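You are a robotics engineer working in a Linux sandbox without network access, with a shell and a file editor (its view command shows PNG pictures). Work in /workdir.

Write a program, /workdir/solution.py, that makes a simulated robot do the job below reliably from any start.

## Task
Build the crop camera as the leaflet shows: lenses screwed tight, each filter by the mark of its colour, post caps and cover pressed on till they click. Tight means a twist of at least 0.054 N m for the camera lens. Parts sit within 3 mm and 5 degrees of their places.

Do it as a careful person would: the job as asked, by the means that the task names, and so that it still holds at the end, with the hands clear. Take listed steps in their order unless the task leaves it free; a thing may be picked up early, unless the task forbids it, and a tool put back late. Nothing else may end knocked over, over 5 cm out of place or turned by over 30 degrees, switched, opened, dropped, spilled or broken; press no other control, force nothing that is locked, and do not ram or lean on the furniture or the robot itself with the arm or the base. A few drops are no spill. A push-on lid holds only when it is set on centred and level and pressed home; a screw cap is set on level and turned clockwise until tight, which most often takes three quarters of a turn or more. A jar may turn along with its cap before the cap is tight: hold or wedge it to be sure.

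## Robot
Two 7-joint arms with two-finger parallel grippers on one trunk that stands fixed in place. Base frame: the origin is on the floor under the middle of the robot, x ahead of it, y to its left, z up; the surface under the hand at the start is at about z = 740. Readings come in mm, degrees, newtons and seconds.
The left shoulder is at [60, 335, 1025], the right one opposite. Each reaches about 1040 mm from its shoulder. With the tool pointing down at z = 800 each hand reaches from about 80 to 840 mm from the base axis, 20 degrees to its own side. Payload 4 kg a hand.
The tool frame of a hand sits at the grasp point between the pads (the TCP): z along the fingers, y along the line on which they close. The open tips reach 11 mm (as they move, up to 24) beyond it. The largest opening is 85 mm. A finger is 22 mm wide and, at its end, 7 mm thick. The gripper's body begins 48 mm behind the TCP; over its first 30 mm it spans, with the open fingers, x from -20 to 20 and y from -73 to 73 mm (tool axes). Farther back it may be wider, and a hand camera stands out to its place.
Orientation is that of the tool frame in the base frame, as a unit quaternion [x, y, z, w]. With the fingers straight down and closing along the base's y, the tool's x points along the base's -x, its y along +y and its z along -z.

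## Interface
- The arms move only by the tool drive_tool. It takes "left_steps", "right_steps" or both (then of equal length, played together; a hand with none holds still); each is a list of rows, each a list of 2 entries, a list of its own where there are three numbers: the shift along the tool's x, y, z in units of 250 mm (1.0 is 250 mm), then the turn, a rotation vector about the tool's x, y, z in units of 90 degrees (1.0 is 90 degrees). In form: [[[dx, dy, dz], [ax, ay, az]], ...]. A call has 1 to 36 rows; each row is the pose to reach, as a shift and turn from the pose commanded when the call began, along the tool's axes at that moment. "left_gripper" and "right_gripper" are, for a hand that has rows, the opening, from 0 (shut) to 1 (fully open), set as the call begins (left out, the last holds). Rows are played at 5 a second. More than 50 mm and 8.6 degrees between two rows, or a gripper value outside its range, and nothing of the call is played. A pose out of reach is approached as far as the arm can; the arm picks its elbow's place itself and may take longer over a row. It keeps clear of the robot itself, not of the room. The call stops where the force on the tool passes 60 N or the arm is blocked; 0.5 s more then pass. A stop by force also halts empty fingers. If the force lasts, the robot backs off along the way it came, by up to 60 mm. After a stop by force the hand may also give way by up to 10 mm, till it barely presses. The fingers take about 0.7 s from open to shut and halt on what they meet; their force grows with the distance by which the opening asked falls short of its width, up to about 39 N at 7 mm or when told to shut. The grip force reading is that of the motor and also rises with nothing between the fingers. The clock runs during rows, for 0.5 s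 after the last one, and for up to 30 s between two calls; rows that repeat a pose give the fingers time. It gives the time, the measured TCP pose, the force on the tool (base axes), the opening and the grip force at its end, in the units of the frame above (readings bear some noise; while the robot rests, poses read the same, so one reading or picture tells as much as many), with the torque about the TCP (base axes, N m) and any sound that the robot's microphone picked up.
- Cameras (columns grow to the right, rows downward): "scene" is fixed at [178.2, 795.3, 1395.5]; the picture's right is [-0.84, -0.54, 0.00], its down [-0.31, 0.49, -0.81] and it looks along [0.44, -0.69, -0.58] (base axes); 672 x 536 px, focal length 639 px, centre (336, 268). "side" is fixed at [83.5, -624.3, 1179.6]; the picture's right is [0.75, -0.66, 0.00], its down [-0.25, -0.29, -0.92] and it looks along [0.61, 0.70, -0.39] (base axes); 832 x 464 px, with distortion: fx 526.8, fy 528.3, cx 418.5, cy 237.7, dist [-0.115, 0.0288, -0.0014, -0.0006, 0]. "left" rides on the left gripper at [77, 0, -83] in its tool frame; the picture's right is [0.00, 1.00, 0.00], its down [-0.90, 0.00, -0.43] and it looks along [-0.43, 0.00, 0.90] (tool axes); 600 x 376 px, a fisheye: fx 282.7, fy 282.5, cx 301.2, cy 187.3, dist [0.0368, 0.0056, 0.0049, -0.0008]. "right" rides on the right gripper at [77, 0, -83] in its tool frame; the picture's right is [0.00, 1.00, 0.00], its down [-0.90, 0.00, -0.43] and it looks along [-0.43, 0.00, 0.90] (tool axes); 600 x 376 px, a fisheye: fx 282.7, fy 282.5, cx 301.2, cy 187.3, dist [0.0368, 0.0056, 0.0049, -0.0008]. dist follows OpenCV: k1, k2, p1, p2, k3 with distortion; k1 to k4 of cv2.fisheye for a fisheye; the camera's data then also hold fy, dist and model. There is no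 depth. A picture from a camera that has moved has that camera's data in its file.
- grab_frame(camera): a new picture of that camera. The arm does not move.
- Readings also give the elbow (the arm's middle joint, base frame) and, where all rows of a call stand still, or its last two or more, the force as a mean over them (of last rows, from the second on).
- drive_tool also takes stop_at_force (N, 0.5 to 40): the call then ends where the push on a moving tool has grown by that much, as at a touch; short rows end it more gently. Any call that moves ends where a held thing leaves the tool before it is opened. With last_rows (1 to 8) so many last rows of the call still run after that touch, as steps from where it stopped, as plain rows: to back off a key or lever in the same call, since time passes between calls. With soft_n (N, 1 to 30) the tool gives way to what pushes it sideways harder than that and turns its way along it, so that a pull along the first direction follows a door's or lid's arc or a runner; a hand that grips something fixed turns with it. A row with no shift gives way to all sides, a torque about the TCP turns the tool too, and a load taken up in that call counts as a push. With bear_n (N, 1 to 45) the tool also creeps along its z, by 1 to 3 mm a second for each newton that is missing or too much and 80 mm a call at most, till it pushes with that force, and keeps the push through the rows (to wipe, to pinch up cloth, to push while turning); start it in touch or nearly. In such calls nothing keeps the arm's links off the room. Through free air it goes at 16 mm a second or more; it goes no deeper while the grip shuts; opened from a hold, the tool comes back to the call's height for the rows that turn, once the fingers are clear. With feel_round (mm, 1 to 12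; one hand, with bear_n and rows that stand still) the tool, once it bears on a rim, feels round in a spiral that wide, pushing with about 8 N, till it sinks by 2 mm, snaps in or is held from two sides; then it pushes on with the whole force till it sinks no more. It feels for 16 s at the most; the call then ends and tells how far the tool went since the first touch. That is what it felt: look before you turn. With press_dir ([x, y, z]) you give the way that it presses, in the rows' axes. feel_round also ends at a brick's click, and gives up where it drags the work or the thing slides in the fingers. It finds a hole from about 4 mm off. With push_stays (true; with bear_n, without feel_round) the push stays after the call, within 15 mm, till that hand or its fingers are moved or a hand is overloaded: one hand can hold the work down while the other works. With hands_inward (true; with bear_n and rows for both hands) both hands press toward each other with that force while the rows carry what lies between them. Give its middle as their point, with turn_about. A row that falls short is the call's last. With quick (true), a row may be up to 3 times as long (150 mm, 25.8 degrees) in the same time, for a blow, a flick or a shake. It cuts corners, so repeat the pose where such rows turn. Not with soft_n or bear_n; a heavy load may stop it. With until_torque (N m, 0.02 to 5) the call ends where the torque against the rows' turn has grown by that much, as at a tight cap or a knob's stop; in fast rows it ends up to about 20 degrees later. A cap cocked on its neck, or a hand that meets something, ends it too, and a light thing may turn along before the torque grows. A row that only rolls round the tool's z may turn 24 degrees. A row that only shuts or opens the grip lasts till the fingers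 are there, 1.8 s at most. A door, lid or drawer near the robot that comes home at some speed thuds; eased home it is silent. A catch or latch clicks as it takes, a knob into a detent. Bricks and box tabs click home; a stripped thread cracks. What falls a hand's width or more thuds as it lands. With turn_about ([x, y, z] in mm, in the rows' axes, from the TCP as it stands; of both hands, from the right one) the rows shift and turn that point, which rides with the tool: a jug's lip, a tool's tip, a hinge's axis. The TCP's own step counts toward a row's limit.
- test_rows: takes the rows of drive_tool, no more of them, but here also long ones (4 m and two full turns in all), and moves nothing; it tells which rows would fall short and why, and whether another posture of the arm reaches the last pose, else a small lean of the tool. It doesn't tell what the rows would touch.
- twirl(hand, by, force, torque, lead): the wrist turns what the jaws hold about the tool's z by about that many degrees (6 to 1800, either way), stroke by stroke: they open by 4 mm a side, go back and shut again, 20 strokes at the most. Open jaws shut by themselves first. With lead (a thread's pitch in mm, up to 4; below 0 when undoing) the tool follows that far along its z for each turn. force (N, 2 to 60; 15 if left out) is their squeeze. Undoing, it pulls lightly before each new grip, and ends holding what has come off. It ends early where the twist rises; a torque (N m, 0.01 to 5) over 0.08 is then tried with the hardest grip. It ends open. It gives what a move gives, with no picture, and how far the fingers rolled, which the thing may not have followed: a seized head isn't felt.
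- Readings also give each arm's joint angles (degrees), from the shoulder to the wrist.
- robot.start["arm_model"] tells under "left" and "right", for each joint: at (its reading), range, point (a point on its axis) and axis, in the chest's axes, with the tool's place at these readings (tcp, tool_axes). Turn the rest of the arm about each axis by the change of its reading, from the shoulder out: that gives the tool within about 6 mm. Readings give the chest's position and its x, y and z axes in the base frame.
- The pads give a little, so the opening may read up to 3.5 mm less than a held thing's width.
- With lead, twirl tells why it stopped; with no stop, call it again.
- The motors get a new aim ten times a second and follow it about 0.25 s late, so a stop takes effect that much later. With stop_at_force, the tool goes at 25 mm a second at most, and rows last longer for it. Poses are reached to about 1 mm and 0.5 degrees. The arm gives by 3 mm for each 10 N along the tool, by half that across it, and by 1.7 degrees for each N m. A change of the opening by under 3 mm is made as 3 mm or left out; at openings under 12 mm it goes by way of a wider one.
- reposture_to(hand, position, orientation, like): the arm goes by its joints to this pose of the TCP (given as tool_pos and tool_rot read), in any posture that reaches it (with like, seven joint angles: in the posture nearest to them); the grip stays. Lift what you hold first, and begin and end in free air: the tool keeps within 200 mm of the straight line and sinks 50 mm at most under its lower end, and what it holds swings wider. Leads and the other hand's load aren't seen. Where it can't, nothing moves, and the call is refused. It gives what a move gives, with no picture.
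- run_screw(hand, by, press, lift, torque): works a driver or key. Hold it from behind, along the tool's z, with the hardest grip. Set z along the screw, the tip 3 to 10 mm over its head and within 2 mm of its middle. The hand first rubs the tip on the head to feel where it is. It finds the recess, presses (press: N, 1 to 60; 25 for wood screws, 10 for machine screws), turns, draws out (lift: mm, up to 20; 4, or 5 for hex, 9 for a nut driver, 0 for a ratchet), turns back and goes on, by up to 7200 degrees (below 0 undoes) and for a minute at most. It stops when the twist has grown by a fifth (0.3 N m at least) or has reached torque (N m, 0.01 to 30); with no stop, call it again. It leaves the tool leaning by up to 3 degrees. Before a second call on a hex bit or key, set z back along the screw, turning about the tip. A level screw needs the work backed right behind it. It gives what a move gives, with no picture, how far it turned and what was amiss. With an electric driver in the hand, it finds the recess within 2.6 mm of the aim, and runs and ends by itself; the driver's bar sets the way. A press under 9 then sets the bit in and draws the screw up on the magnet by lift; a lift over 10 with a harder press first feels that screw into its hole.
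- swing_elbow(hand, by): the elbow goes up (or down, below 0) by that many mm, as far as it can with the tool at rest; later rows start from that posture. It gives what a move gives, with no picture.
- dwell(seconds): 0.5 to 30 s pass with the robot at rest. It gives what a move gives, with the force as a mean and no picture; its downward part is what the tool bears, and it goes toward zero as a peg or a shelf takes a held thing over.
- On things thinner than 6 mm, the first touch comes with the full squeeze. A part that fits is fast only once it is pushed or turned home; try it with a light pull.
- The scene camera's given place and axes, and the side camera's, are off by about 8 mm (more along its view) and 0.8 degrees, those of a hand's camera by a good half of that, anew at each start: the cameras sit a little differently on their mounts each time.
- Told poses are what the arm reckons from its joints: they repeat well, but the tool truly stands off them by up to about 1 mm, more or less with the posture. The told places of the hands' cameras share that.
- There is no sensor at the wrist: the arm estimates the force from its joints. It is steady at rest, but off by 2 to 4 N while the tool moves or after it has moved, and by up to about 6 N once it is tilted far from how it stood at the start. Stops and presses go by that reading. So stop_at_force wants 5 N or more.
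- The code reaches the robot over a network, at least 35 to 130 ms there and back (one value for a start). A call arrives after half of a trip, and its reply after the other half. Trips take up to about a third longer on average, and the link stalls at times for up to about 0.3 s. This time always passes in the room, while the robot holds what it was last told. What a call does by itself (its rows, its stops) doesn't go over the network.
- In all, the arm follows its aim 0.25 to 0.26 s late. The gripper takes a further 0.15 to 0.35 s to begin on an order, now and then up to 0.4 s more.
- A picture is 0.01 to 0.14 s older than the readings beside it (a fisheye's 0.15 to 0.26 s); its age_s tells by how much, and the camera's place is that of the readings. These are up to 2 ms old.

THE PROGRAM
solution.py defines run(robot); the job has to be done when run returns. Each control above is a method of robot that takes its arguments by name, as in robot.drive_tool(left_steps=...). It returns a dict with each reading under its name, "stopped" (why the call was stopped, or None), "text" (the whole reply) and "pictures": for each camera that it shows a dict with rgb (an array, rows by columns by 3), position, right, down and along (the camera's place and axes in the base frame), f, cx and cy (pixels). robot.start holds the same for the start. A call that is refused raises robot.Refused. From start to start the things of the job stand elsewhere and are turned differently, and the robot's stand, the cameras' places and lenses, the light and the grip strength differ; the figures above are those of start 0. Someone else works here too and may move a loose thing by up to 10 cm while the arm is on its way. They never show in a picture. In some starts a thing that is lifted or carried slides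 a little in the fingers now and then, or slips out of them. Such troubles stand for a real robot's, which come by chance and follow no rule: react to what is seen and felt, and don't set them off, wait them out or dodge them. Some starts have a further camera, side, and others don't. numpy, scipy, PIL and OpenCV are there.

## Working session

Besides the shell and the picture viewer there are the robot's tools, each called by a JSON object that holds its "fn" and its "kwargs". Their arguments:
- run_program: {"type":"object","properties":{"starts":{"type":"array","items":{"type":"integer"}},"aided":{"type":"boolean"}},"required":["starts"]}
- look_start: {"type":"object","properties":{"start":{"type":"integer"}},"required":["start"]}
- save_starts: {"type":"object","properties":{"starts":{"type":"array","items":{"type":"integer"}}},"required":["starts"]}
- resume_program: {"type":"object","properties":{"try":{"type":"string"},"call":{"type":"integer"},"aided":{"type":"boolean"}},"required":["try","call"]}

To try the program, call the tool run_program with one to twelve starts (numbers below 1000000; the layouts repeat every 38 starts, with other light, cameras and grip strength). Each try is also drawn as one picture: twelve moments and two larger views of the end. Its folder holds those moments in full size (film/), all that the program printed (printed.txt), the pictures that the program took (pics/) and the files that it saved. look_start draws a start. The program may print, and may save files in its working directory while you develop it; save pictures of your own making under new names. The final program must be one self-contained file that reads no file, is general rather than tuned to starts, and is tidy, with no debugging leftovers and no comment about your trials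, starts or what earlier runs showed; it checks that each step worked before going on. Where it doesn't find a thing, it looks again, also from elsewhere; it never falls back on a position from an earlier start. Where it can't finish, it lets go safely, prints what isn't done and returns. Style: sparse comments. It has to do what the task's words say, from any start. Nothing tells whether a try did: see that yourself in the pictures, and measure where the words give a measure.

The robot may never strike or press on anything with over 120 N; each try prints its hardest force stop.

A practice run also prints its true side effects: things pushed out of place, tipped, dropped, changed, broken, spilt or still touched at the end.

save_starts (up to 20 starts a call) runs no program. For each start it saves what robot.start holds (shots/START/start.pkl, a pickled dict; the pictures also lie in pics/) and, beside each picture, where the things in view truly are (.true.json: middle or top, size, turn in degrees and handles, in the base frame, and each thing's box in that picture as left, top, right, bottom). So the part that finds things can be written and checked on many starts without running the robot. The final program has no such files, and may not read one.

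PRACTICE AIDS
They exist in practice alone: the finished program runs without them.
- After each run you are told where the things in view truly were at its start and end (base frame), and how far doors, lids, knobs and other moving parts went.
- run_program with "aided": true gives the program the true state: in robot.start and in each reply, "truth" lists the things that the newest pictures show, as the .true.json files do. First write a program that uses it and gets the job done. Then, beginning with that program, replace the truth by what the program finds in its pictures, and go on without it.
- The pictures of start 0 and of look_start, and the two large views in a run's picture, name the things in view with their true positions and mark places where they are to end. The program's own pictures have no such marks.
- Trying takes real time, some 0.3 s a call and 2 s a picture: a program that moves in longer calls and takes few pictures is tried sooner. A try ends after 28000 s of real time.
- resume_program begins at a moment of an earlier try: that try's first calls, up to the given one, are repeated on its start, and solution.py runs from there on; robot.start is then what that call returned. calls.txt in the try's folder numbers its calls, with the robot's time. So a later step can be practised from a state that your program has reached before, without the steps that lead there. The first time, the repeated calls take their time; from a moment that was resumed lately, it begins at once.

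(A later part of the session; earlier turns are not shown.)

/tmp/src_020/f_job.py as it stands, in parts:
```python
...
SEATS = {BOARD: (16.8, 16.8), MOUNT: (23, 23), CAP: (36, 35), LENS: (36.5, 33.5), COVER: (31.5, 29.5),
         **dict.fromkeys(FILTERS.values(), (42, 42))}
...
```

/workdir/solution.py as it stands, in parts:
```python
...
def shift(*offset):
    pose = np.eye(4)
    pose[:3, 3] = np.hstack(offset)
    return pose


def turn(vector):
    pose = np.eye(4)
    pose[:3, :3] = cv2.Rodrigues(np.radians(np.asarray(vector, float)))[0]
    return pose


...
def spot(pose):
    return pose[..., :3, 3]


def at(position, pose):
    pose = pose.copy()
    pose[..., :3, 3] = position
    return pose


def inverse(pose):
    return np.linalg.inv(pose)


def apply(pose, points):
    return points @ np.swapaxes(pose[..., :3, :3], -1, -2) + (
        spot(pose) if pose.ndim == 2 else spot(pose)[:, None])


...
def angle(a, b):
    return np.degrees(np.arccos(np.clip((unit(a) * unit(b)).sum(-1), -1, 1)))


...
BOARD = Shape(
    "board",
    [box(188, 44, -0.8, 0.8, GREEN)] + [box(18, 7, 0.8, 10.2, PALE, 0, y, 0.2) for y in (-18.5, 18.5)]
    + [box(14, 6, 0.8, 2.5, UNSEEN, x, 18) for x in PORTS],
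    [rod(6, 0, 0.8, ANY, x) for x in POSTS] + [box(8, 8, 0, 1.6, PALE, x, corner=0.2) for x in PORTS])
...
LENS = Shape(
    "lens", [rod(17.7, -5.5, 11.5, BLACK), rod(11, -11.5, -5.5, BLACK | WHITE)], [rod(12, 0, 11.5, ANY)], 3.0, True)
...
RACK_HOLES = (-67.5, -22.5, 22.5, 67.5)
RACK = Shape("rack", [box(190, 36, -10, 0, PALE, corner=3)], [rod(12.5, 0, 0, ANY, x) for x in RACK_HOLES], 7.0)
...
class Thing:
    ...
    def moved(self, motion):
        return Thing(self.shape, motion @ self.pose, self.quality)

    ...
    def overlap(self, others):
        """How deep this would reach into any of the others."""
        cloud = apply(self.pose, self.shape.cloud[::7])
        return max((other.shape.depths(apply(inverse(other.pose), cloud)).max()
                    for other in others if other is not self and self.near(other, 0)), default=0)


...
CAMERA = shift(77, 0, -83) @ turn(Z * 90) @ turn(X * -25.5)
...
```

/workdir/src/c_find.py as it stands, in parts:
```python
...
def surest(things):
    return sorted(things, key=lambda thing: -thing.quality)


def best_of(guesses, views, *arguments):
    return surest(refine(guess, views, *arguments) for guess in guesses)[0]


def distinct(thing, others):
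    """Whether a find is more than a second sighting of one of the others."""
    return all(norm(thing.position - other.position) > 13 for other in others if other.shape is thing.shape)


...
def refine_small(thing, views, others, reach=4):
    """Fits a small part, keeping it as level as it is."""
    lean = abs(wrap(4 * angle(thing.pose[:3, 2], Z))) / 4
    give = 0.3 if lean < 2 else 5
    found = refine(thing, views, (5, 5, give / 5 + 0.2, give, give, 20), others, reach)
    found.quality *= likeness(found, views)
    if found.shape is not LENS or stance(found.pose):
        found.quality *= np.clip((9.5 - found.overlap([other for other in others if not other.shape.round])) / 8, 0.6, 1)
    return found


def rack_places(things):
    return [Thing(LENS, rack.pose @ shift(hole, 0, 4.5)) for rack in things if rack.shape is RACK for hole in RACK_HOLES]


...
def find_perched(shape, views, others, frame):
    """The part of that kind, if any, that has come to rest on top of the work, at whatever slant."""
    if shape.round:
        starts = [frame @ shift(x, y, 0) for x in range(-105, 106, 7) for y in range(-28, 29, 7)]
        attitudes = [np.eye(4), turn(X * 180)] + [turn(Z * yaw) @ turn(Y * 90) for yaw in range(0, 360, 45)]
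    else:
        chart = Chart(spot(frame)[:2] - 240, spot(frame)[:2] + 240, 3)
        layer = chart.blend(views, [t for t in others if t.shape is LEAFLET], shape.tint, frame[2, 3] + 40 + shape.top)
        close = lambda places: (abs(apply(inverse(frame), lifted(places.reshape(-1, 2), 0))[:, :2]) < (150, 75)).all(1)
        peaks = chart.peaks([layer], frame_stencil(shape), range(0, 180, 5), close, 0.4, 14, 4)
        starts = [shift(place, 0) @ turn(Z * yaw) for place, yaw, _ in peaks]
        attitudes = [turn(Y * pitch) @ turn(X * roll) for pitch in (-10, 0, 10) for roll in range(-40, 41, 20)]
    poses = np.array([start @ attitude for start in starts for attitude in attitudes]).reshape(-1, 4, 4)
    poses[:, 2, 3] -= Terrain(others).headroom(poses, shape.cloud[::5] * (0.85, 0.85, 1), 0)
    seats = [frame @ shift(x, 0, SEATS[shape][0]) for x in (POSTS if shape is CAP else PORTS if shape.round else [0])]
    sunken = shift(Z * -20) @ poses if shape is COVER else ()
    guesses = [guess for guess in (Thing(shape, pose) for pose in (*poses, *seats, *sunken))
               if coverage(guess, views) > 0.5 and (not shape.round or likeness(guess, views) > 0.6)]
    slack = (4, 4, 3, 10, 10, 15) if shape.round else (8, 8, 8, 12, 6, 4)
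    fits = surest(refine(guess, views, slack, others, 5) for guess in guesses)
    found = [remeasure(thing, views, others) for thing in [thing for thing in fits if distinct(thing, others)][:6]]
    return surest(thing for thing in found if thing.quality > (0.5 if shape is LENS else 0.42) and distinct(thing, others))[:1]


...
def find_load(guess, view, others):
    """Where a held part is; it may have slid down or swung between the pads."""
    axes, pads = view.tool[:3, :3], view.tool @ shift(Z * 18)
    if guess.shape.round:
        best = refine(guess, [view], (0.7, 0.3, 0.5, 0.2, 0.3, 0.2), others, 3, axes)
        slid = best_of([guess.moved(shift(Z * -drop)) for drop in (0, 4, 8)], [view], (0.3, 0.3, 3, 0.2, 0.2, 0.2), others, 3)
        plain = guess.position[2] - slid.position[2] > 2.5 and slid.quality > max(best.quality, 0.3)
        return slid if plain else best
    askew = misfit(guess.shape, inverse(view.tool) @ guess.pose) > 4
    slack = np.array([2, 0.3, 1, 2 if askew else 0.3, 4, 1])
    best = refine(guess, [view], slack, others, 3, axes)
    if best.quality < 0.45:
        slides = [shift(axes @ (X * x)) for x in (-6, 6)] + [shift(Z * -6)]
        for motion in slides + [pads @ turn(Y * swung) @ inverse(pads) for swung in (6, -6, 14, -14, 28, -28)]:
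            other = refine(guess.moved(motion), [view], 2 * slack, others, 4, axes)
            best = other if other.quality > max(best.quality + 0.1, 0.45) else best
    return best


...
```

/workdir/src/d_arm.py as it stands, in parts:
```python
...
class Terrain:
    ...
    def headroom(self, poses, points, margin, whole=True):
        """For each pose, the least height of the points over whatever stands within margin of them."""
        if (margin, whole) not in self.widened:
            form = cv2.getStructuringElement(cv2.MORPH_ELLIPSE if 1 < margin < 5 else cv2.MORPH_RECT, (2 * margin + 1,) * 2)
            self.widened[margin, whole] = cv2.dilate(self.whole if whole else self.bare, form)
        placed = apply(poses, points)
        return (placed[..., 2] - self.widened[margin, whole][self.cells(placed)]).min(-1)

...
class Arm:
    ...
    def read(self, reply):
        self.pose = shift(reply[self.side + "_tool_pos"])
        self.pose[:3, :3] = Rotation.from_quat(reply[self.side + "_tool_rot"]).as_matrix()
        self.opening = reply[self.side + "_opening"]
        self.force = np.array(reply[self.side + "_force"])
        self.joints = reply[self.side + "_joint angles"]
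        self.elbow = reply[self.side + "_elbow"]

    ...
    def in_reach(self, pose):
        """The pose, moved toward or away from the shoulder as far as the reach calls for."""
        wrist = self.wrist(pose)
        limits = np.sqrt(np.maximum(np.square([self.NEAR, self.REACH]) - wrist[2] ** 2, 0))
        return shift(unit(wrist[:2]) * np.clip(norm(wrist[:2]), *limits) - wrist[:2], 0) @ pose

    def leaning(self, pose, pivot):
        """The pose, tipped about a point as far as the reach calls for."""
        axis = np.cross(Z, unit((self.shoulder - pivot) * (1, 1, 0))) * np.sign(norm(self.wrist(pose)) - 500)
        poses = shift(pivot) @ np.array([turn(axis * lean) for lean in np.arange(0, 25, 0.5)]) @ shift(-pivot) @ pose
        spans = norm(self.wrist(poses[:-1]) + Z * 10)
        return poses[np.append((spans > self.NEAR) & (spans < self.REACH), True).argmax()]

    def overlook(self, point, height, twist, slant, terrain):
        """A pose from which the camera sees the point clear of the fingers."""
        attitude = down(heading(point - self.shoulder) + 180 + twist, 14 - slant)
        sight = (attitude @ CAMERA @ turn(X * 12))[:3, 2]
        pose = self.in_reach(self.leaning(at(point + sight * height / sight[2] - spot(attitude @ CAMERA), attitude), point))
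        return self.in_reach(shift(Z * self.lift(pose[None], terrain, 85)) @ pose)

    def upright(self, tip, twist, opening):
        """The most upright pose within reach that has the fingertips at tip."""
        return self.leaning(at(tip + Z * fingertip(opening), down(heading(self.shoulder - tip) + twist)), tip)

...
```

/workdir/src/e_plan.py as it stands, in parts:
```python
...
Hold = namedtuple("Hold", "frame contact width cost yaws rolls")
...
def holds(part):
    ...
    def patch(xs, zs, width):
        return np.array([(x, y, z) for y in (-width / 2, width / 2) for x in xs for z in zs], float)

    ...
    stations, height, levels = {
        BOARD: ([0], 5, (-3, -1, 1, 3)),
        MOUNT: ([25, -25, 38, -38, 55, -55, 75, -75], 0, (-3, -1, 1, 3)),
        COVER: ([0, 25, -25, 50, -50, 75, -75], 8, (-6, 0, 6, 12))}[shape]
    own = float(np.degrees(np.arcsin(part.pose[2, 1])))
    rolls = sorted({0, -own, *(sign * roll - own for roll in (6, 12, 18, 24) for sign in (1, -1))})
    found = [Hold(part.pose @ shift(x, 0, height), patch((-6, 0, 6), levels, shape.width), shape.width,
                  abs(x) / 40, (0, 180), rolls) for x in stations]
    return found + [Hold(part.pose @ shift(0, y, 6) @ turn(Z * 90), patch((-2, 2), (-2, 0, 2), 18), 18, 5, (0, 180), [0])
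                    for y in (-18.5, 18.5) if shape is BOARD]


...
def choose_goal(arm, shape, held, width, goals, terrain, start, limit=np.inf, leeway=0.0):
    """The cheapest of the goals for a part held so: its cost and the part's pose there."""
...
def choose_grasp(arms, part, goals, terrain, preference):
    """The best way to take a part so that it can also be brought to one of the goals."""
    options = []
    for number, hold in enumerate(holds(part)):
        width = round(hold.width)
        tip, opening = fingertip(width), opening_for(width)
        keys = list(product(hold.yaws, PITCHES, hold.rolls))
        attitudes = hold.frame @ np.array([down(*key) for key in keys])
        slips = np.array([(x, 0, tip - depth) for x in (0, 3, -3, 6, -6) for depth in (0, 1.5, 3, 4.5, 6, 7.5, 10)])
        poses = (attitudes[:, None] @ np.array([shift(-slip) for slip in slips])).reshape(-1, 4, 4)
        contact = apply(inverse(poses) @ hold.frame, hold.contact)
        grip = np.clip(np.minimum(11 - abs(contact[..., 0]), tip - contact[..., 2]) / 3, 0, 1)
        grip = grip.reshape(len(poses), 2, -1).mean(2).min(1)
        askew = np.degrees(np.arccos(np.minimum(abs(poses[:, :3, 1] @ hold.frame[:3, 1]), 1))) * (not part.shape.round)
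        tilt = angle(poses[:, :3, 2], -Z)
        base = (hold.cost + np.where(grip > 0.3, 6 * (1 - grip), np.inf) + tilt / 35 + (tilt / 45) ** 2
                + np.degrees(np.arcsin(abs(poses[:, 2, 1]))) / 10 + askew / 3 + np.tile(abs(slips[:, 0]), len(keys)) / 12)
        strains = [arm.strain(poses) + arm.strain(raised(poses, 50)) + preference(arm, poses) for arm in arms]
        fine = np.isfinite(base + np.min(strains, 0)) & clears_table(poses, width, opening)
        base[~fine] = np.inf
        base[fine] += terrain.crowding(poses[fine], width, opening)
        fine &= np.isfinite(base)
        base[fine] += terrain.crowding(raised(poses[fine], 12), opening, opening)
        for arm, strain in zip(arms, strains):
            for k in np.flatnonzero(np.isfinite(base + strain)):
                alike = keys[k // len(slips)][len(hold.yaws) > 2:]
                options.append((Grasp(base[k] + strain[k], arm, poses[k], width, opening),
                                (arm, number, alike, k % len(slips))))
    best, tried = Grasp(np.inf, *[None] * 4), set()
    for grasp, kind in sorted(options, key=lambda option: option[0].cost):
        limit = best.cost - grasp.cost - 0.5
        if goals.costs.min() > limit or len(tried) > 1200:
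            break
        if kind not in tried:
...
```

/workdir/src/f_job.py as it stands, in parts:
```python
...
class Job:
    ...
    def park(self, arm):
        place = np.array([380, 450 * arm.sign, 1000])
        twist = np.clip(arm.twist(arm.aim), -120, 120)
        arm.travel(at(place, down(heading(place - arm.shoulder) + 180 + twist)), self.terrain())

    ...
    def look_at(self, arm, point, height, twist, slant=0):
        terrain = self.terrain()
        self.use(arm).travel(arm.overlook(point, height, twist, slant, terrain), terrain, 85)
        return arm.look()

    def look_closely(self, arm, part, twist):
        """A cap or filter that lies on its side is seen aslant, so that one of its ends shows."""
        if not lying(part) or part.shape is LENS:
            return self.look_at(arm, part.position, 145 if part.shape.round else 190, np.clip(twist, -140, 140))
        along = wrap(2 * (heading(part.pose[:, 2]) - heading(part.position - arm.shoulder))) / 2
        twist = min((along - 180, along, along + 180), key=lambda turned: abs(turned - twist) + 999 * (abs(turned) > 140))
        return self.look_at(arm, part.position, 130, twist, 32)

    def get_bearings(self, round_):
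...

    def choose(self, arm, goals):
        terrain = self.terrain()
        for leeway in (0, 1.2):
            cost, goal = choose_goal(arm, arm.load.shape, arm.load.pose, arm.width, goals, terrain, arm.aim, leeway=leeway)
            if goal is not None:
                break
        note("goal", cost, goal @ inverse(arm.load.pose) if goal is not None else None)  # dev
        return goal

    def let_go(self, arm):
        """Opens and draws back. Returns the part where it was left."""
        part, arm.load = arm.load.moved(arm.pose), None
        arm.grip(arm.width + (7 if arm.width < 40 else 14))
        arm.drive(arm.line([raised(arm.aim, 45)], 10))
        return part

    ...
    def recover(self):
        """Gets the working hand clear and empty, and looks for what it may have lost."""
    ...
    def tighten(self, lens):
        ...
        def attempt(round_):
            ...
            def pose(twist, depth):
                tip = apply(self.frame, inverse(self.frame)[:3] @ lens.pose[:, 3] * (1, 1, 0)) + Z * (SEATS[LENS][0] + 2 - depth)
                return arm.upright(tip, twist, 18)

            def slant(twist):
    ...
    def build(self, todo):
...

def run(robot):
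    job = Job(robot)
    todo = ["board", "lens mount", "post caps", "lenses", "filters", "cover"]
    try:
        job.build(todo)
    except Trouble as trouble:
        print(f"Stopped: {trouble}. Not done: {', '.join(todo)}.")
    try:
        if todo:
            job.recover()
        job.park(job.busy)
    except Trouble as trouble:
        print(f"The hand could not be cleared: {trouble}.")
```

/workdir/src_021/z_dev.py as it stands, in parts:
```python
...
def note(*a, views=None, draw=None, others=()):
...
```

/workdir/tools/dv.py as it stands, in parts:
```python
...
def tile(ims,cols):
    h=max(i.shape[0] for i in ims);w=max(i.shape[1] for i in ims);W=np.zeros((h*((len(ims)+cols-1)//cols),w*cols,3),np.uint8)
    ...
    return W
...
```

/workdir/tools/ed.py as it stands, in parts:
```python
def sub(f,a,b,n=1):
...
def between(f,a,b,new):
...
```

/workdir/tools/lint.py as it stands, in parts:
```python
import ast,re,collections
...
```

```bash
cd /workdir; export OMP_NUM_THREADS=1 OPENBLAS_NUM_THREADS=1; cat > /tmp/e.py <<'EOF'
exec(open('tools/ed.py').read())
C,A,P,J='c_find.py','d_arm.py','e_plan.py','f_job.py'
sub(C,'''        found.quality *= np.clip((9.5 - found.overlap([other for other in others if not other.shape.round])) / 8, 0.6, 1)
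''','''        depth = found.overlap([other for other in others if not other.shape.round])
        found.quality *= np.clip((9.5 - depth) / 8, 0.6, 1)
''')
sub(C,'''    return [Thing(LENS, rack.pose @ shift(hole, 0, 4.5)) for rack in things if rack.shape is RACK for hole in RACK_HOLES]
''','''    return [Thing(LENS, rack.pose @ shift(x, 0, 4.5)) for rack in things if rack.shape is RACK for x in RACK_HOLES]
''')
sub(C,'''    return surest(thing for thing in found if thing.quality > (0.5 if shape is LENS else 0.42) and distinct(thing, others))[:1]
''','''    least = 0.5 if shape is LENS else 0.42
    return surest(thing for thing in found if thing.quality > least and distinct(thing, others))[:1]
''')
sub(C,'''        slid = best_of([guess.moved(shift(Z * -drop)) for drop in (0, 4, 8)], [view], (0.3, 0.3, 3, 0.2, 0.2, 0.2), others, 3)
''','''        lower = [guess.moved(shift(Z * -drop)) for drop in (0, 4, 8)]
        slid = best_of(lower, [view], (0.3, 0.3, 3, 0.2, 0.2, 0.2), others, 3)
''')
sub(A,'''            form = cv2.getStructuringElement(cv2.MORPH_ELLIPSE if 1 < margin < 5 else cv2.MORPH_RECT, (2 * margin + 1,) * 2)
            self.widened[margin, whole] = cv2.dilate(self.whole if whole else self.bare, form)
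''','''            form = cv2.MORPH_ELLIPSE if 1 < margin < 5 else cv2.MORPH_RECT
            kernel = cv2.getStructuringElement(form, (2 * margin + 1,) * 2)
            self.widened[margin, whole] = cv2.dilate(self.whole if whole else self.bare, kernel)
''')
sub(A,'''        pose = self.in_reach(self.leaning(at(point + sight * height / sight[2] - spot(attitude @ CAMERA), attitude), point))
''','''        eye = point + sight * height / sight[2]
        pose = self.in_reach(self.leaning(at(eye - spot(attitude @ CAMERA), attitude), point))
''')
sub(P,'''    return found + [Hold(part.pose @ shift(0, y, 6) @ turn(Z * 90), patch((-2, 2), (-2, 0, 2), 18), 18, 5, (0, 180), [0])
                    for y in (-18.5, 18.5) if shape is BOARD]
''','''    sockets = [part.pose @ shift(0, y, 6) @ turn(Z * 90) for y in (-18.5, 18.5) if shape is BOARD]
    return found + [Hold(socket, patch((-2, 2), (-2, 0, 2), 18), 18, 5, (0, 180), [0]) for socket in sockets]
''')
sub(P,'''        tilt = angle(poses[:, :3, 2], -Z)
        base = (hold.cost + np.where(grip > 0.3, 6 * (1 - grip), np.inf) + tilt / 35 + (tilt / 45) ** 2
                + np.degrees(np.arcsin(abs(poses[:, 2, 1]))) / 10 + askew / 3 + np.tile(abs(slips[:, 0]), len(keys)) / 12)
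''','''        tilt, roll = angle(poses[:, :3, 2], -Z), np.degrees(np.arcsin(abs(poses[:, 2, 1])))
        base = (hold.cost + np.where(grip > 0.3, 6 * (1 - grip), np.inf) + tilt / 35 + (tilt / 45) ** 2
                + roll / 10 + askew / 3 + np.tile(abs(offsets[:, 0]), len(keys)) / 12)
''')
sub(P,'slips = np.array(','offsets = np.array(');sub(P,'shift(-slip) for slip in slips','shift(-offset) for offset in offsets');sub(P,'len(slips)','len(offsets)',0)
sub(J,'''        twist = min((along - 180, along, along + 180), key=lambda turned: abs(turned - twist) + 999 * (abs(turned) > 140))
        return self.look_at(arm, part.position, 130, twist, 32)
''','''        twists = [turned for turned in (along - 180, along, along + 180) if abs(turned) <= 140]
        return self.look_at(arm, part.position, 130, min(twists, key=lambda turned: abs(turned - twist)), 32)
''')
between(J,'    def choose(','    def let_go','''    def choose(self, arm, goals):
        """Where the held part can be brought, or None."""
        terrain, load = self.terrain(), arm.load
        for leeway in (0, 1.2):
            _, goal = choose_goal(arm, load.shape, load.pose, arm.width, goals, terrain, arm.aim, leeway=leeway)
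            note("goal", _, goal @ inverse(arm.load.pose) if goal is not None else None)  # dev
            if goal is not None:
                return goal

''')
sub(J,'''                tip = apply(self.frame, inverse(self.frame)[:3] @ lens.pose[:, 3] * (1, 1, 0)) + Z * (SEATS[LENS][0] + 2 - depth)
                return arm.upright(tip, twist, 18)
''','''                return arm.upright(lens.position + Z * (2 - depth), twist, 18)
''')
between(J,'def run(robot)',None,'''def run(robot):
    job = Job(robot)
    todo = ["board", "lens mount", "post caps", "lenses", "filters", "cover"]
    try:
        job.build(todo)
    except Exception as trouble:
        print(f"Stopped: {trouble}. Not done: {', '.join(todo)}.")
        note("CRASH", traceback.format_exc())  # dev
    try:
        if todo:
            job.recover()
        job.park(job.busy)
    except Trouble as trouble:
        print(f"The hand could not be cleared: {trouble}.")
''')
EOF
python3 /tmp/e.py; python3 tools/build.py final; awk 'length>120{print FILENAME":"NR": "length}' solution.py; python3 tools/lint.py; python3 -c "import solution"; sed -n '/    def tighten/,/    def read_bands/p' solution.py
```

```text
1859 lines
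unused in attempt {'round_'}
unused in attempt {'round_'}
unused in attempt {'round_'}
    def tighten(self, lens):
        """Runs a lens down its thread in long strokes, then twists it tight."""
        strokes = [0, 1, 2, 3]

        def attempt(round_):
            arm = self.nearest_arm(lens.position)

            def pose(twist, depth):
                return arm.upright(lens.position + Z * (2 - depth), twist, 18)

            def slant(twist):
                """How far the fingers are from closing across the mount, where they have most room."""
                return abs(wrap(2 * (yaw_of(pose(twist, 0)) - heading(self.frame[:, 0])))) / 2

            start = min(range(100, 156, 5), key=lambda twist: sum(50 < slant(twist - k) < 76 for k in (0, 255)))
            arm.travel(shift(Z * 30) @ pose(start, 0), self.terrain(), 50)
            self.measure_work(arm.look())
            arm.move(shift(Z * 14) @ pose(start, 0), opening=24, rest=3)
            while strokes:
                self.take_lens(arm, pose(start, 0.7 * strokes.pop(0)))
                arm.spin(255, 0.7)
                arm.grip(23)
                arm.move(shift(Z * 12) @ arm.aim)
                if strokes:
                    arm.spin(-255)
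            last = min(range(-70, 111, 5), key=lambda twist: slant(twist - 40))
            for _ in range(6):
                arm.spin(wrap(arm.twist(arm.aim)) - last)
                self.take_lens(arm, pose(last, 2.8), None)
                reply = arm.call("twirl", hand=arm.side, by=80, force=15, torque=0.15, lead=1)
                arm.aim = arm.pose
                arm.move(shift(Z * 14) @ arm.aim)
                if "rose to the torque" in reply["text"]:
                    return
            raise Trouble("a lens does not come tight")

        self.persist(attempt, 3)

    @staticmethod
    def take_lens(arm, pose, squeeze=15.5):
        arm.move(shift(Z * 12) @ pose)
        if arm.creep(pose, 8, 4) > 3:
            raise Trouble("the fingers do not get down round a lens")
        if squeeze:
            arm.grip(squeeze)
            if abs(arm.opening - LENS.width) > 1.3:
                arm.grip(26)
                raise Trouble("a lens is not in the fingers")

    def read_bands(self, board):
```

{"fn": "run_program", "kwargs": {"starts": [1000,1001,1002,1003,1004,1005,1006,1007,1008,1009,1010,1011]}}

```text
start 1000: the program ran to its end; ended at 979 s after 506 calls; force stops 0; side effects: none; picture: runs/023_start1000/film.png
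truly, at the start (base frame, mm): four-sensor board middle [579.0, 300.0, 753.0], turned -153.0 degrees; lens mount middle [720.0, 446.0, 757.0], turned 98.0 degrees; band filter middle [487.0, -230.0, 746.0], turned -139.0 degrees; band filter middle [571.0, 4.0, 746.0], turned 69.0 degrees; band filter middle [559.0, -318.0, 746.0], turned -85.0 degrees; band filter middle [466.0, -62.0, 746.0], turned 38.0 degrees; camera lens middle [634.0, -99.0, 749.0], turned 32.0 degrees; camera lens middle [710.0, -152.0, 754.0], turned -90.0 degrees; camera lens middle [710.0, -197.0, 754.0], turned -90.0 degrees; camera lens middle [652.0, -262.0, 749.0], turned 17.0 degrees; post cap middle [636.0, 22.0, 747.0], turned 154.0 degrees; post cap middle [642.0, 135.0, 747.0], turned 36.0 degrees; camera cover middle [865.0, -134.0, 762.0], turned -104.0 degrees; camera back middle [710.0, 100.0, 767.0], turned -90.0 degrees
truly, at the end (base frame, mm): four-sensor board middle [711.0, 100.0, 770.0], turned -90.0 degrees; lens mount middle [710.0, 99.0, 772.0], turned 90.0 degrees; band filter middle [710.0, 156.0, 791.0], turned -98.0 degrees; band filter middle [711.0, 118.0, 791.0], turned 61.0 degrees; band filter middle [710.0, 80.0, 791.0], turned -81.0 degrees; band filter middle [710.0, 42.0, 791.0], turned -13.0 degrees; camera lens middle [710.0, 80.0, 782.0], turned -147.0 degrees; camera lens middle [711.0, 156.0, 782.0], turned -78.0 degrees; camera lens middle [710.0, 118.0, 782.0], turned 21.0 degrees; camera lens middle [710.0, 42.0, 782.0], turned -97.0 degrees; post cap middle [710.0, 186.0, 784.0], turned 166.0 degrees; post cap middle [710.0, 14.0, 784.0], turned 145.0 degrees; camera cover middle [710.0, 100.0, 779.0], turned -90.0 degrees

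start 1001: the program ran to its end; ended at 935 s after 501 calls; force stops 0; side effects: none; picture: runs/023_start1001/film.png
truly, at the start (base frame, mm): four-sensor board middle [412.0, 273.0, 745.0], turned 91.0 degrees; lens mount middle [600.0, 385.0, 754.0], turned 9.0 degrees; band filter middle [520.0, -210.0, 746.0], turned -80.0 degrees; band filter middle [437.0, 36.0, 746.0], turned 121.0 degrees; band filter middle [600.0, -298.0, 746.0], turned 131.0 degrees; band filter middle [527.0, -122.0, 746.0], turned -7.0 degrees; camera lens middle [606.0, -18.0, 749.0], turned 106.0 degrees; camera lens middle [610.0, -102.0, 754.0], turned -90.0 degrees; camera lens middle [576.0, -219.0, 749.0], turned -106.0 degrees; camera lens middle [713.0, -201.0, 749.0], turned 64.0 degrees; post cap middle [476.0, 193.0, 747.0], turned 79.0 degrees; post cap middle [535.0, 118.0, 747.0], turned -144.0 degrees; camera cover middle [807.0, -165.0, 762.0], turned 78.0 degrees; camera back middle [610.0, 150.0, 767.0], turned -90.0 degrees; camera leaflet middle [861.0, 317.0, 873.0], turned -80.0 degrees
truly, at the end (base frame, mm): four-sensor board middle [610.0, 150.0, 770.0], turned -90.0 degrees; lens mount middle [610.0, 150.0, 772.0], turned -90.0 degrees; band filter middle [610.0, 206.0, 791.0], turned -33.0 degrees; band filter middle [609.0, 168.0, 791.0], turned 141.0 degrees; band filter middle [610.0, 131.0, 791.0], turned -89.0 degrees; band filter middle [609.0, 92.0, 791.0], turned 2.0 degrees; camera lens middle [610.0, 93.0, 782.0], turned -77.0 degrees; camera lens middle [610.0, 207.0, 782.0], turned -58.0 degrees; camera lens middle [610.0, 131.0, 782.0], turned 41.0 degrees; camera lens middle [610.0, 169.0, 782.0], turned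 -67.0 degrees; post cap middle [610.0, 236.0, 784.0], turned 89.0 degrees; post cap middle [610.0, 64.0, 784.0], turned -154.0 degrees; camera cover middle [610.0, 150.0, 779.0], turned 90.0 degrees

start 1002: the program ran to its end; ended at 1037 s after 538 calls; force stops 0; side effects: none; picture: runs/023_start1002/film.png
truly, at the start (base frame, mm): four-sensor board middle [503.0, 178.0, 745.0], turned 164.0 degrees; lens mount middle [792.0, 242.0, 754.0], turned -31.0 degrees; band filter middle [590.0, -124.0, 746.0], turned -73.0 degrees; band filter middle [441.0, -120.0, 746.0], turned -18.0 degrees; band filter middle [503.0, -232.0, 746.0], turned -51.0 degrees; band filter middle [628.0, -209.0, 746.0], turned -107.0 degrees; camera lens middle [742.0, -166.0, 749.0], turned 4.0 degrees; camera lens middle [710.0, -203.0, 754.0], turned -90.0 degrees; camera lens middle [675.0, -219.0, 749.0], turned -89.0 degrees; camera lens middle [577.0, -308.0, 749.0], turned 12.0 degrees; post cap middle [591.0, 76.0, 747.0], turned 54.0 degrees; post cap middle [630.0, 105.0, 747.0], turned 97.0 degrees; camera cover middle [836.0, -324.0, 762.0], turned 85.0 degrees; camera back middle [710.0, 50.0, 767.0], turned -90.0 degrees
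truly, at the end (base frame, mm): four-sensor board middle [710.0, 49.0, 770.0], turned -90.0 degrees; lens mount middle [710.0, 49.0, 772.0], turned -90.0 degrees; band filter middle [710.0, 105.0, 791.0], turned -63.0 degrees; band filter middle [710.0, 68.0, 791.0], turned 11.0 degrees; band filter middle [710.0, 30.0, 791.0], turned -132.0 degrees; band filter middle [709.0, -8.0, 791.0], turned -96.0 degrees; camera lens middle [710.0, -8.0, 782.0], turned -2.0 degrees; camera lens middle [710.0, 106.0, 782.0], turned 61.0 degrees; camera lens middle [710.0, 30.0, 782.0], turned -163.0 degrees; camera lens middle [710.0, 68.0, 782.0], turned -110.0 degrees; post cap middle [710.0, 135.0, 784.0], turned 65.0 degrees; post cap middle [710.0, -37.0, 784.0], turned 131.0 degrees; camera cover middle [710.0, 49.0, 779.0], turned 90.0 degrees

start 1003: the program ran to its end; ended at 906 s after 478 calls; force stops 0; side effects: none; picture: runs/023_start1003/film.png
truly, at the start (base frame, mm): four-sensor board middle [559.0, 366.0, 749.0], turned 163.0 degrees; lens mount middle [774.0, 384.0, 745.0], turned -86.0 degrees; band filter middle [403.0, -110.0, 746.0], turned 147.0 degrees; band filter middle [571.0, -41.0, 746.0], turned -149.0 degrees; band filter middle [593.0, -212.0, 746.0], turned 92.0 degrees; band filter middle [493.0, -177.0, 746.0], turned -175.0 degrees; camera lens middle [660.0, -158.0, 754.0], turned -90.0 degrees; camera lens middle [660.0, -203.0, 754.0], turned -90.0 degrees; camera lens middle [660.0, -248.0, 754.0], turned -90.0 degrees; camera lens middle [613.0, -319.0, 749.0], turned -143.0 degrees; post cap middle [459.0, 115.0, 747.0], turned -99.0 degrees; post cap middle [583.0, 174.0, 747.0], turned 24.0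 degrees; camera cover middle [833.0, -254.0, 762.0], turned 116.0 degrees; camera back middle [660.0, 50.0, 767.0], turned -90.0 degrees
truly, at the end (base frame, mm): four-sensor board middle [660.0, 49.0, 770.0], turned -90.0 degrees; lens mount middle [660.0, 49.0, 772.0], turned -90.0 degrees; band filter middle [660.0, 105.0, 791.0], turned 177.0 degrees; band filter middle [660.0, 68.0, 791.0], turned -128.0 degrees; band filter middle [660.0, 30.0, 791.0], turned 112.0 degrees; band filter middle [660.0, -8.0, 791.0], turned -165.0 degrees; camera lens middle [660.0, 68.0, 782.0], turned -179.0 degrees; camera lens middle [660.0, 106.0, 782.0], turned 31.0 degrees; camera lens middle [660.0, 30.0, 782.0], turned -69.0 degrees; camera lens middle [660.0, -8.0, 782.0], turned 111.0 degrees; post cap middle [660.0, 135.0, 784.0], turned -78.0 degrees; post cap middle [660.0, -37.0, 784.0], turned 27.0 degrees; camera cover middle [660.0, 49.0, 779.0], turned -90.0 degrees

start 1004: the program ran to its end; ended at 1158 s after 617 calls; force stops 0; side effects: none; picture: runs/023_start1004/film.png
truly, at the start (base frame, mm): four-sensor board middle [552.0, 489.0, 756.0], turned 72.0 degrees; lens mount middle [719.0, 188.0, 745.0], turned -103.0 degrees; band filter middle [473.0, -205.0, 746.0], turned 52.0 degrees; band filter middle [450.0, 38.0, 746.0], turned 34.0 degrees; band filter middle [488.0, -148.0, 746.0], turned 89.0 degrees; band filter middle [430.0, -74.0, 746.0], turned -108.0 degrees; camera lens middle [602.0, -1.0, 749.0], turned -135.0 degrees; camera lens middle [610.0, -103.0, 754.0], turned -90.0 degrees; camera lens middle [557.0, -100.0, 749.0], turned 151.0 degrees; camera lens middle [610.0, -193.0, 754.0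], turned -90.0 degrees; post cap middle [434.0, 145.0, 747.0], turned -124.0 degrees; post cap middle [469.0, 106.0, 747.0], turned -135.0 degrees; camera cover middle [721.0, -80.0, 762.0], turned -77.0 degrees; camera back middle [610.0, 150.0, 767.0], turned -90.0 degrees
truly, at the end (base frame, mm): four-sensor board middle [611.0, 149.0, 770.0], turned -90.0 degrees; lens mount middle [611.0, 149.0, 772.0], turned -90.0 degrees; band filter middle [611.0, 206.0, 791.0], turned 54.0 degrees; band filter middle [610.0, 168.0, 791.0], turned 54.0 degrees; band filter middle [611.0, 130.0, 791.0], turned 88.0 degrees; band filter middle [611.0, 92.0, 791.0], turned -88.0 degrees; camera lens middle [610.0, 92.0, 782.0], turned 55.0 degrees; camera lens middle [611.0, 206.0, 782.0], turned -58.0 degrees; camera lens middle [610.0, 130.0, 782.0], turned 176.0 degrees; camera lens middle [611.0, 168.0, 782.0], turned -57.0 degrees; post cap middle [610.0, 63.0, 784.0], turned -128.0 degrees; post cap middle [610.0, 235.0, 784.0], turned -115.0 degrees; camera cover middle [611.0, 146.0, 780.0], turned 90.0 degrees
Stopped: the cover does not click. Not done: cover.

start 1005: the program ran to its end; ended at 983 s after 518 calls; force stops 0; side effects: none; picture: runs/023_start1005/film.png
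truly, at the start (base frame, mm): four-sensor board middle [362.0, 110.0, 745.0], turned 151.0 degrees; lens mount middle [685.0, 212.0, 749.0], turned -52.0 degrees; band filter middle [506.0, -293.0, 746.0], turned -30.0 degrees; band filter middle [442.0, -93.0, 746.0], turned -174.0 degrees; band filter middle [427.0, -358.0, 746.0], turned 49.0 degrees; band filter middle [371.0, -164.0, 746.0], turned 41.0 degrees; camera lens middle [555.0, -280.0, 749.0], turned 38.0 degrees; camera lens middle [610.0, -303.0, 754.0], turned -90.0 degrees; camera lens middle [578.0, -408.0, 749.0], turned -60.0 degrees; camera lens middle [475.0, -358.0, 749.0], turned -2.0 degrees; post cap middle [548.0, 91.0, 747.0], turned 146.0 degrees; post cap middle [539.0, -103.0, 747.0], turned -53.0 degrees; camera cover middle [698.0, -238.0, 762.0], turned -87.0 degrees; camera back middle [610.0, -50.0, 767.0], turned -90.0 degrees; camera leaflet middle [896.0, -18.0, 873.0], turned -92.0 degrees
truly, at the end (base frame, mm): four-sensor board middle [610.0, -50.0, 770.0], turned -90.0 degrees; lens mount middle [609.0, -50.0, 772.0], turned -90.0 degrees; band filter middle [610.0, 7.0, 791.0], turned -21.0 degrees; band filter middle [609.0, -32.0, 791.0], turned 136.0 degrees; band filter middle [609.0, -69.0, 791.0], turned 79.0 degrees; band filter middle [609.0, -107.0, 791.0], turned -10.0 degrees; camera lens middle [609.0, -31.0, 782.0], turned 91.0 degrees; camera lens middle [610.0, 7.0, 782.0], turned -58.0 degrees; camera lens middle [609.0, -107.0, 782.0], turned -127.0 degrees; camera lens middle [609.0, -69.0, 782.0], turned -101.0 degrees; post cap middle [610.0, 36.0, 784.0], turned 146.0 degrees; post cap middle [610.0, -136.0, 784.0], turned -67.0 degrees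; camera cover middle [610.0, -50.0, 779.0], turned -90.0 degrees

start 1006: the program ran to its end; ended at 994 s after 532 calls; force stops 0; side effects: none; picture: runs/023_start1006/film.png
truly, at the start (base frame, mm): four-sensor board middle [636.0, 390.0, 756.0], turned -115.0 degrees; lens mount middle [760.0, 307.0, 745.0], turned -107.0 degrees; band filter middle [516.0, -136.0, 746.0], turned -75.0 degrees; band filter middle [498.0, -84.0, 746.0], turned -165.0 degrees; band filter middle [576.0, -360.0, 746.0], turned -12.0 degrees; band filter middle [507.0, -197.0, 746.0], turned 52.0 degrees; camera lens middle [631.0, -160.0, 749.0], turned 66.0 degrees; camera lens middle [632.0, -200.0, 749.0], turned -96.0 degrees; camera lens middle [583.0, -170.0, 749.0], turned -39.0 degrees; camera lens middle [660.0, -293.0, 754.0], turned -90.0 degrees; post cap middle [545.0, 157.0, 747.0], turned 153.0 degrees; post cap middle [485.0, -15.0, 747.0], turned -61.0 degrees; camera cover middle [849.0, -216.0, 762.0], turned -56.0 degrees; camera back middle [660.0, 50.0, 767.0], turned -90.0 degrees
truly, at the end (base frame, mm): four-sensor board middle [660.0, 50.0, 770.0], turned -90.0 degrees; lens mount middle [660.0, 50.0, 772.0], turned -90.0 degrees; band filter middle [661.0, 107.0, 791.0], turned -45.0 degrees; band filter middle [661.0, 68.0, 791.0], turned -134.0 degrees; band filter middle [661.0, 30.0, 791.0], turned 18.0 degrees; band filter middle [660.0, -8.0, 791.0], turned 64.0 degrees; camera lens middle [660.0, -7.0, 782.0], turned -115.0 degrees; camera lens middle [660.0, 31.0, 782.0], turned -178.0 degrees; camera lens middle [661.0, 69.0, 782.0], turned -87.0 degrees; camera lens middle [661.0, 107.0, 782.0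], turned -69.0 degrees; post cap middle [660.0, 136.0, 784.0], turned 152.0 degrees; post cap middle [660.0, -36.0, 784.0], turned -55.0 degrees; camera cover middle [660.0, 50.0, 779.0], turned -90.0 degrees

start 1007: the program ran to its end; ended at 938 s after 488 calls; force stops 1, the hardest at 60 N; side effects: none; picture: runs/023_start1007/film.png
truly, at the start (base frame, mm): four-sensor board middle [641.0, 338.0, 756.0], turned -102.0 degrees; lens mount middle [498.0, 284.0, 745.0], turned 59.0 degrees; band filter middle [502.0, -159.0, 746.0], turned 36.0 degrees; band filter middle [719.0, -196.0, 746.0], turned -72.0 degrees; band filter middle [658.0, -417.0, 746.0], turned 47.0 degrees; band filter middle [495.0, -254.0, 746.0], turned 139.0 degrees; camera lens middle [566.0, -65.0, 749.0], turned -166.0 degrees; camera lens middle [660.0, -253.0, 754.0], turned -90.0 degrees; camera lens middle [660.0, -298.0, 754.0], turned -90.0 degrees; camera lens middle [616.0, -199.0, 749.0], turned -48.0 degrees; post cap middle [513.0, 67.0, 747.0], turned -82.0 degrees; post cap middle [523.0, 124.0, 747.0], turned -59.0 degrees; camera cover middle [825.0, -304.0, 762.0], turned -64.0 degrees; camera back middle [660.0, 0.0, 767.0], turned -90.0 degrees
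truly, at the end (base frame, mm): four-sensor board middle [661.0, 0.0, 770.0], turned -90.0 degrees; lens mount middle [661.0, 0.0, 772.0], turned 90.0 degrees; band filter middle [661.0, 57.0, 791.0], turned -94.0 degrees; band filter middle [661.0, 19.0, 791.0], turned -51.0 degrees; band filter middle [660.0, -19.0, 791.0], turned 67.0 degrees; band filter middle [661.0, -57.0, 791.0], turned 147.0 degrees; camera lens middle [661.0, -57.0, 782.0], turned -87.0 degrees; camera lens middle [661.0, 19.0, 782.0], turned -66.0 degrees; camera lens middle [661.0, 57.0, 782.0], turned -148.0 degrees; camera lens middle [661.0, -19.0, 782.0], turned -80.0 degrees; post cap middle [660.0, 86.0, 784.0], turned -71.0 degrees; post cap middle [660.0, -86.0, 784.0], turned 53.0 degrees; camera cover middle [660.0, 0.0, 779.0], turned 90.0 degrees

start 1008: the program ran to its end; ended at 974 s after 531 calls; force stops 0; side effects: none; picture: runs/023_start1008/film.png
truly, at the start (base frame, mm): four-sensor board middle [559.0, 255.0, 755.0], turned -99.0 degrees; lens mount middle [681.0, 382.0, 745.0], turned -58.0 degrees; band filter middle [429.0, -309.0, 746.0], turned -160.0 degrees; band filter middle [483.0, -190.0, 746.0], turned -30.0 degrees; band filter middle [355.0, -359.0, 746.0], turned -5.0 degrees; band filter middle [407.0, -239.0, 746.0], turned -68.0 degrees; camera lens middle [571.0, -192.0, 749.0], turned 139.0 degrees; camera lens middle [610.0, -252.0, 754.0], turned -90.0 degrees; camera lens middle [610.0, -297.0, 754.0], turned -90.0 degrees; camera lens middle [685.0, -237.0, 749.0], turned -126.0 degrees; post cap middle [524.0, -52.0, 747.0], turned -24.0 degrees; post cap middle [418.0, -71.0, 747.0], turned 117.0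 degrees; camera cover middle [749.0, -341.0, 762.0], turned 92.0 degrees; camera back middle [610.0, 0.0, 767.0], turned -90.0 degrees; camera leaflet middle [909.0, 22.0, 873.0], turned -75.0 degrees
truly, at the end (base frame, mm): four-sensor board middle [611.0, 0.0, 770.0], turned -90.0 degrees; lens mount middle [610.0, 1.0, 772.0], turned -90.0 degrees; band filter middle [611.0, 57.0, 791.0], turned -131.0 degrees; band filter middle [610.0, 19.0, 791.0], turned -20.0 degrees; band filter middle [611.0, -18.0, 791.0], turned 23.0 degrees; band filter middle [611.0, -56.0, 791.0], turned -17.0 degrees; camera lens middle [610.0, -56.0, 782.0], turned -97.0 degrees; camera lens middle [610.0, 58.0, 782.0], turned -60.0 degrees; camera lens middle [610.0, 20.0, 782.0], turned -59.0 degrees; camera lens middle [610.0, -18.0, 782.0], turned -66.0 degrees; post cap middle [610.0, 86.0, 784.0], turned -4.0 degrees; post cap middle [610.0, -86.0, 784.0], turned 105.0 degrees; camera cover middle [610.0, 0.0, 779.0], turned 90.0 degrees

start 1009: the program ran to its end; ended at 1045 s after 573 calls; force stops 0; side effects: none; picture: runs/023_start1009/film.png
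truly, at the start (base frame, mm): four-sensor board middle [686.0, 374.0, 753.0], turned 94.0 degrees; lens mount middle [391.0, 210.0, 745.0], turned -71.0 degrees; band filter middle [531.0, -280.0, 746.0], turned -90.0 degrees; band filter middle [485.0, -90.0, 746.0], turned 163.0 degrees; band filter middle [584.0, -397.0, 746.0], turned -69.0 degrees; band filter middle [460.0, -179.0, 746.0], turned 51.0 degrees; camera lens middle [706.0, -69.0, 749.0], turned 26.0 degrees; camera lens middle [729.0, -145.0, 749.0], turned -174.0 degrees; camera lens middle [578.0, -298.0, 749.0], turned -121.0 degrees; camera lens middle [577.0, -358.0, 749.0], turned 42.0 degrees; post cap middle [386.0, -16.0, 747.0], turned -178.0 degrees; post cap middle [541.0, -88.0, 747.0], turned -121.0 degrees; camera cover middle [775.0, -292.0, 762.0], turned 107.0 degrees; camera back middle [610.0, 0.0, 767.0], turned -90.0 degrees
truly, at the end (base frame, mm): four-sensor board middle [609.0, -1.0, 770.0], turned -90.0 degrees; lens mount middle [609.0, -1.0, 772.0], turned 90.0 degrees; band filter middle [609.0, 57.0, 791.0], turned -40.0 degrees; band filter middle [610.0, 18.0, 791.0], turned 169.0 degrees; band filter middle [609.0, -20.0, 791.0], turned -30.0 degrees; band filter middle [609.0, -57.0, 791.0], turned 64.0 degrees; camera lens middle [609.0, 56.0, 782.0], turned -140.0 degrees; camera lens middle [609.0, 18.0, 782.0], turned -160.0 degrees; camera lens middle [609.0, -20.0, 782.0], turned -133.0 degrees; camera lens middle [609.0, -58.0, 782.0], turned -114.0 degrees; post cap middle [610.0, 86.0, 784.0], turned -18.0 degrees; post cap middle [610.0, -86.0, 784.0], turned -123.0 degrees; camera cover middle [610.0, 0.0, 779.0], turned 90.0 degrees

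start 1010: the program ran to its end; ended at 901 s after 472 calls; force stops 0; side effects: none; picture: runs/023_start1010/film.png
truly, at the start (base frame, mm): four-sensor board middle [670.0, 412.0, 749.0], turned -171.0 degrees; lens mount middle [427.0, 432.0, 745.0], turned -70.0 degrees; band filter middle [386.0, -134.0, 746.0], turned -7.0 degrees; band filter middle [412.0, 28.0, 746.0], turned 75.0 degrees; band filter middle [380.0, -190.0, 746.0], turned 85.0 degrees; band filter middle [451.0, -47.0, 746.0], turned -111.0 degrees; camera lens middle [550.0, -32.0, 749.0], turned 16.0 degrees; camera lens middle [610.0, -102.0, 754.0], turned -90.0 degrees; camera lens middle [673.0, -191.0, 749.0], turned 171.0 degrees; camera lens middle [543.0, -180.0, 749.0], turned -125.0 degrees; post cap middle [529.0, 295.0, 747.0], turned -41.0 degrees; post cap middle [537.0, 165.0, 747.0], turned 102.0 degrees; camera cover middle [786.0, -118.0, 762.0], turned 73.0 degrees; camera back middle [610.0, 150.0, 767.0], turned -90.0 degrees; camera leaflet middle [918.0, 306.0, 873.0], turned -96.0 degrees
truly, at the end (base frame, mm): four-sensor board middle [611.0, 150.0, 770.0], turned -90.0 degrees; lens mount middle [611.0, 150.0, 772.0], turned -90.0 degrees; band filter middle [611.0, 207.0, 791.0], turned 73.0 degrees; band filter middle [611.0, 169.0, 791.0], turned 136.0 degrees; band filter middle [611.0, 131.0, 791.0], turned 87.0 degrees; band filter middle [611.0, 93.0, 791.0], turned -89.0 degrees; camera lens middle [611.0, 93.0, 782.0], turned 92.0 degrees; camera lens middle [611.0, 207.0, 782.0], turned -58.0 degrees; camera lens middle [611.0, 131.0, 782.0], turned 173.0 degrees; camera lens middle [611.0, 169.0, 782.0],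 turned -131.0 degrees; post cap middle [610.0, 236.0, 784.0], turned -51.0 degrees; post cap middle [610.0, 64.0, 784.0], turned 98.0 degrees; camera cover middle [610.0, 150.0, 779.0], turned 90.0 degrees

start 1011: the program ran to its end; ended at 954 s after 506 calls; force stops 0; side effects: none; picture: runs/023_start1011/film.png
truly, at the start (base frame, mm): four-sensor board middle [533.0, 341.0, 756.0], turned 76.0 degrees; lens mount middle [656.0, 463.0, 757.0], turned -126.0 degrees; band filter middle [432.0, -207.0, 746.0], turned -78.0 degrees; band filter middle [543.0, -77.0, 746.0], turned -40.0 degrees; band filter middle [553.0, -310.0, 746.0], turned -179.0 degrees; band filter middle [390.0, -8.0, 746.0], turned -6.0 degrees; camera lens middle [610.0, -108.0, 754.0], turned -90.0 degrees; camera lens middle [610.0, -153.0, 754.0], turned -90.0 degrees; camera lens middle [610.0, -198.0, 754.0], turned -90.0 degrees; camera lens middle [658.0, -163.0, 749.0], turned -91.0 degrees; post cap middle [405.0, 55.0, 747.0], turned -66.0 degrees; post cap middle [450.0, 77.0, 747.0], turned -6.0 degrees; camera cover middle [879.0, -90.0, 762.0], turned 24.0 degrees; camera back middle [610.0, 100.0, 767.0], turned -90.0 degrees; camera leaflet middle [881.0, 296.0, 873.0], turned -77.0 degrees
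truly, at the end (base frame, mm): four-sensor board middle [610.0, 100.0, 770.0], turned -90.0 degrees; lens mount middle [610.0, 101.0, 772.0], turned -90.0 degrees; band filter middle [610.0, 158.0, 791.0], turned -7.0 degrees; band filter middle [610.0, 120.0, 791.0], turned -20.0 degrees; band filter middle [610.0, 82.0, 791.0], turned 161.0 degrees; band filter middle [610.0, 44.0, 791.0], turned -2.0 degrees; camera lens middle [610.0, 120.0, 782.0], turned -68.0 degrees; camera lens middle [610.0, 158.0, 782.0], turned -88.0 degrees; camera lens middle [610.0, 82.0, 782.0], turned -63.0 degrees; camera lens middle [610.0, 44.0, 782.0], turned 72.0 degrees; post cap middle [610.0, 14.0, 784.0], turned 67.0 degrees; post cap middle [610.0, 186.0, 784.0], turned 15.0 degrees; camera cover middle [610.0, 100.0, 779.0], turned 90.0 degrees
```

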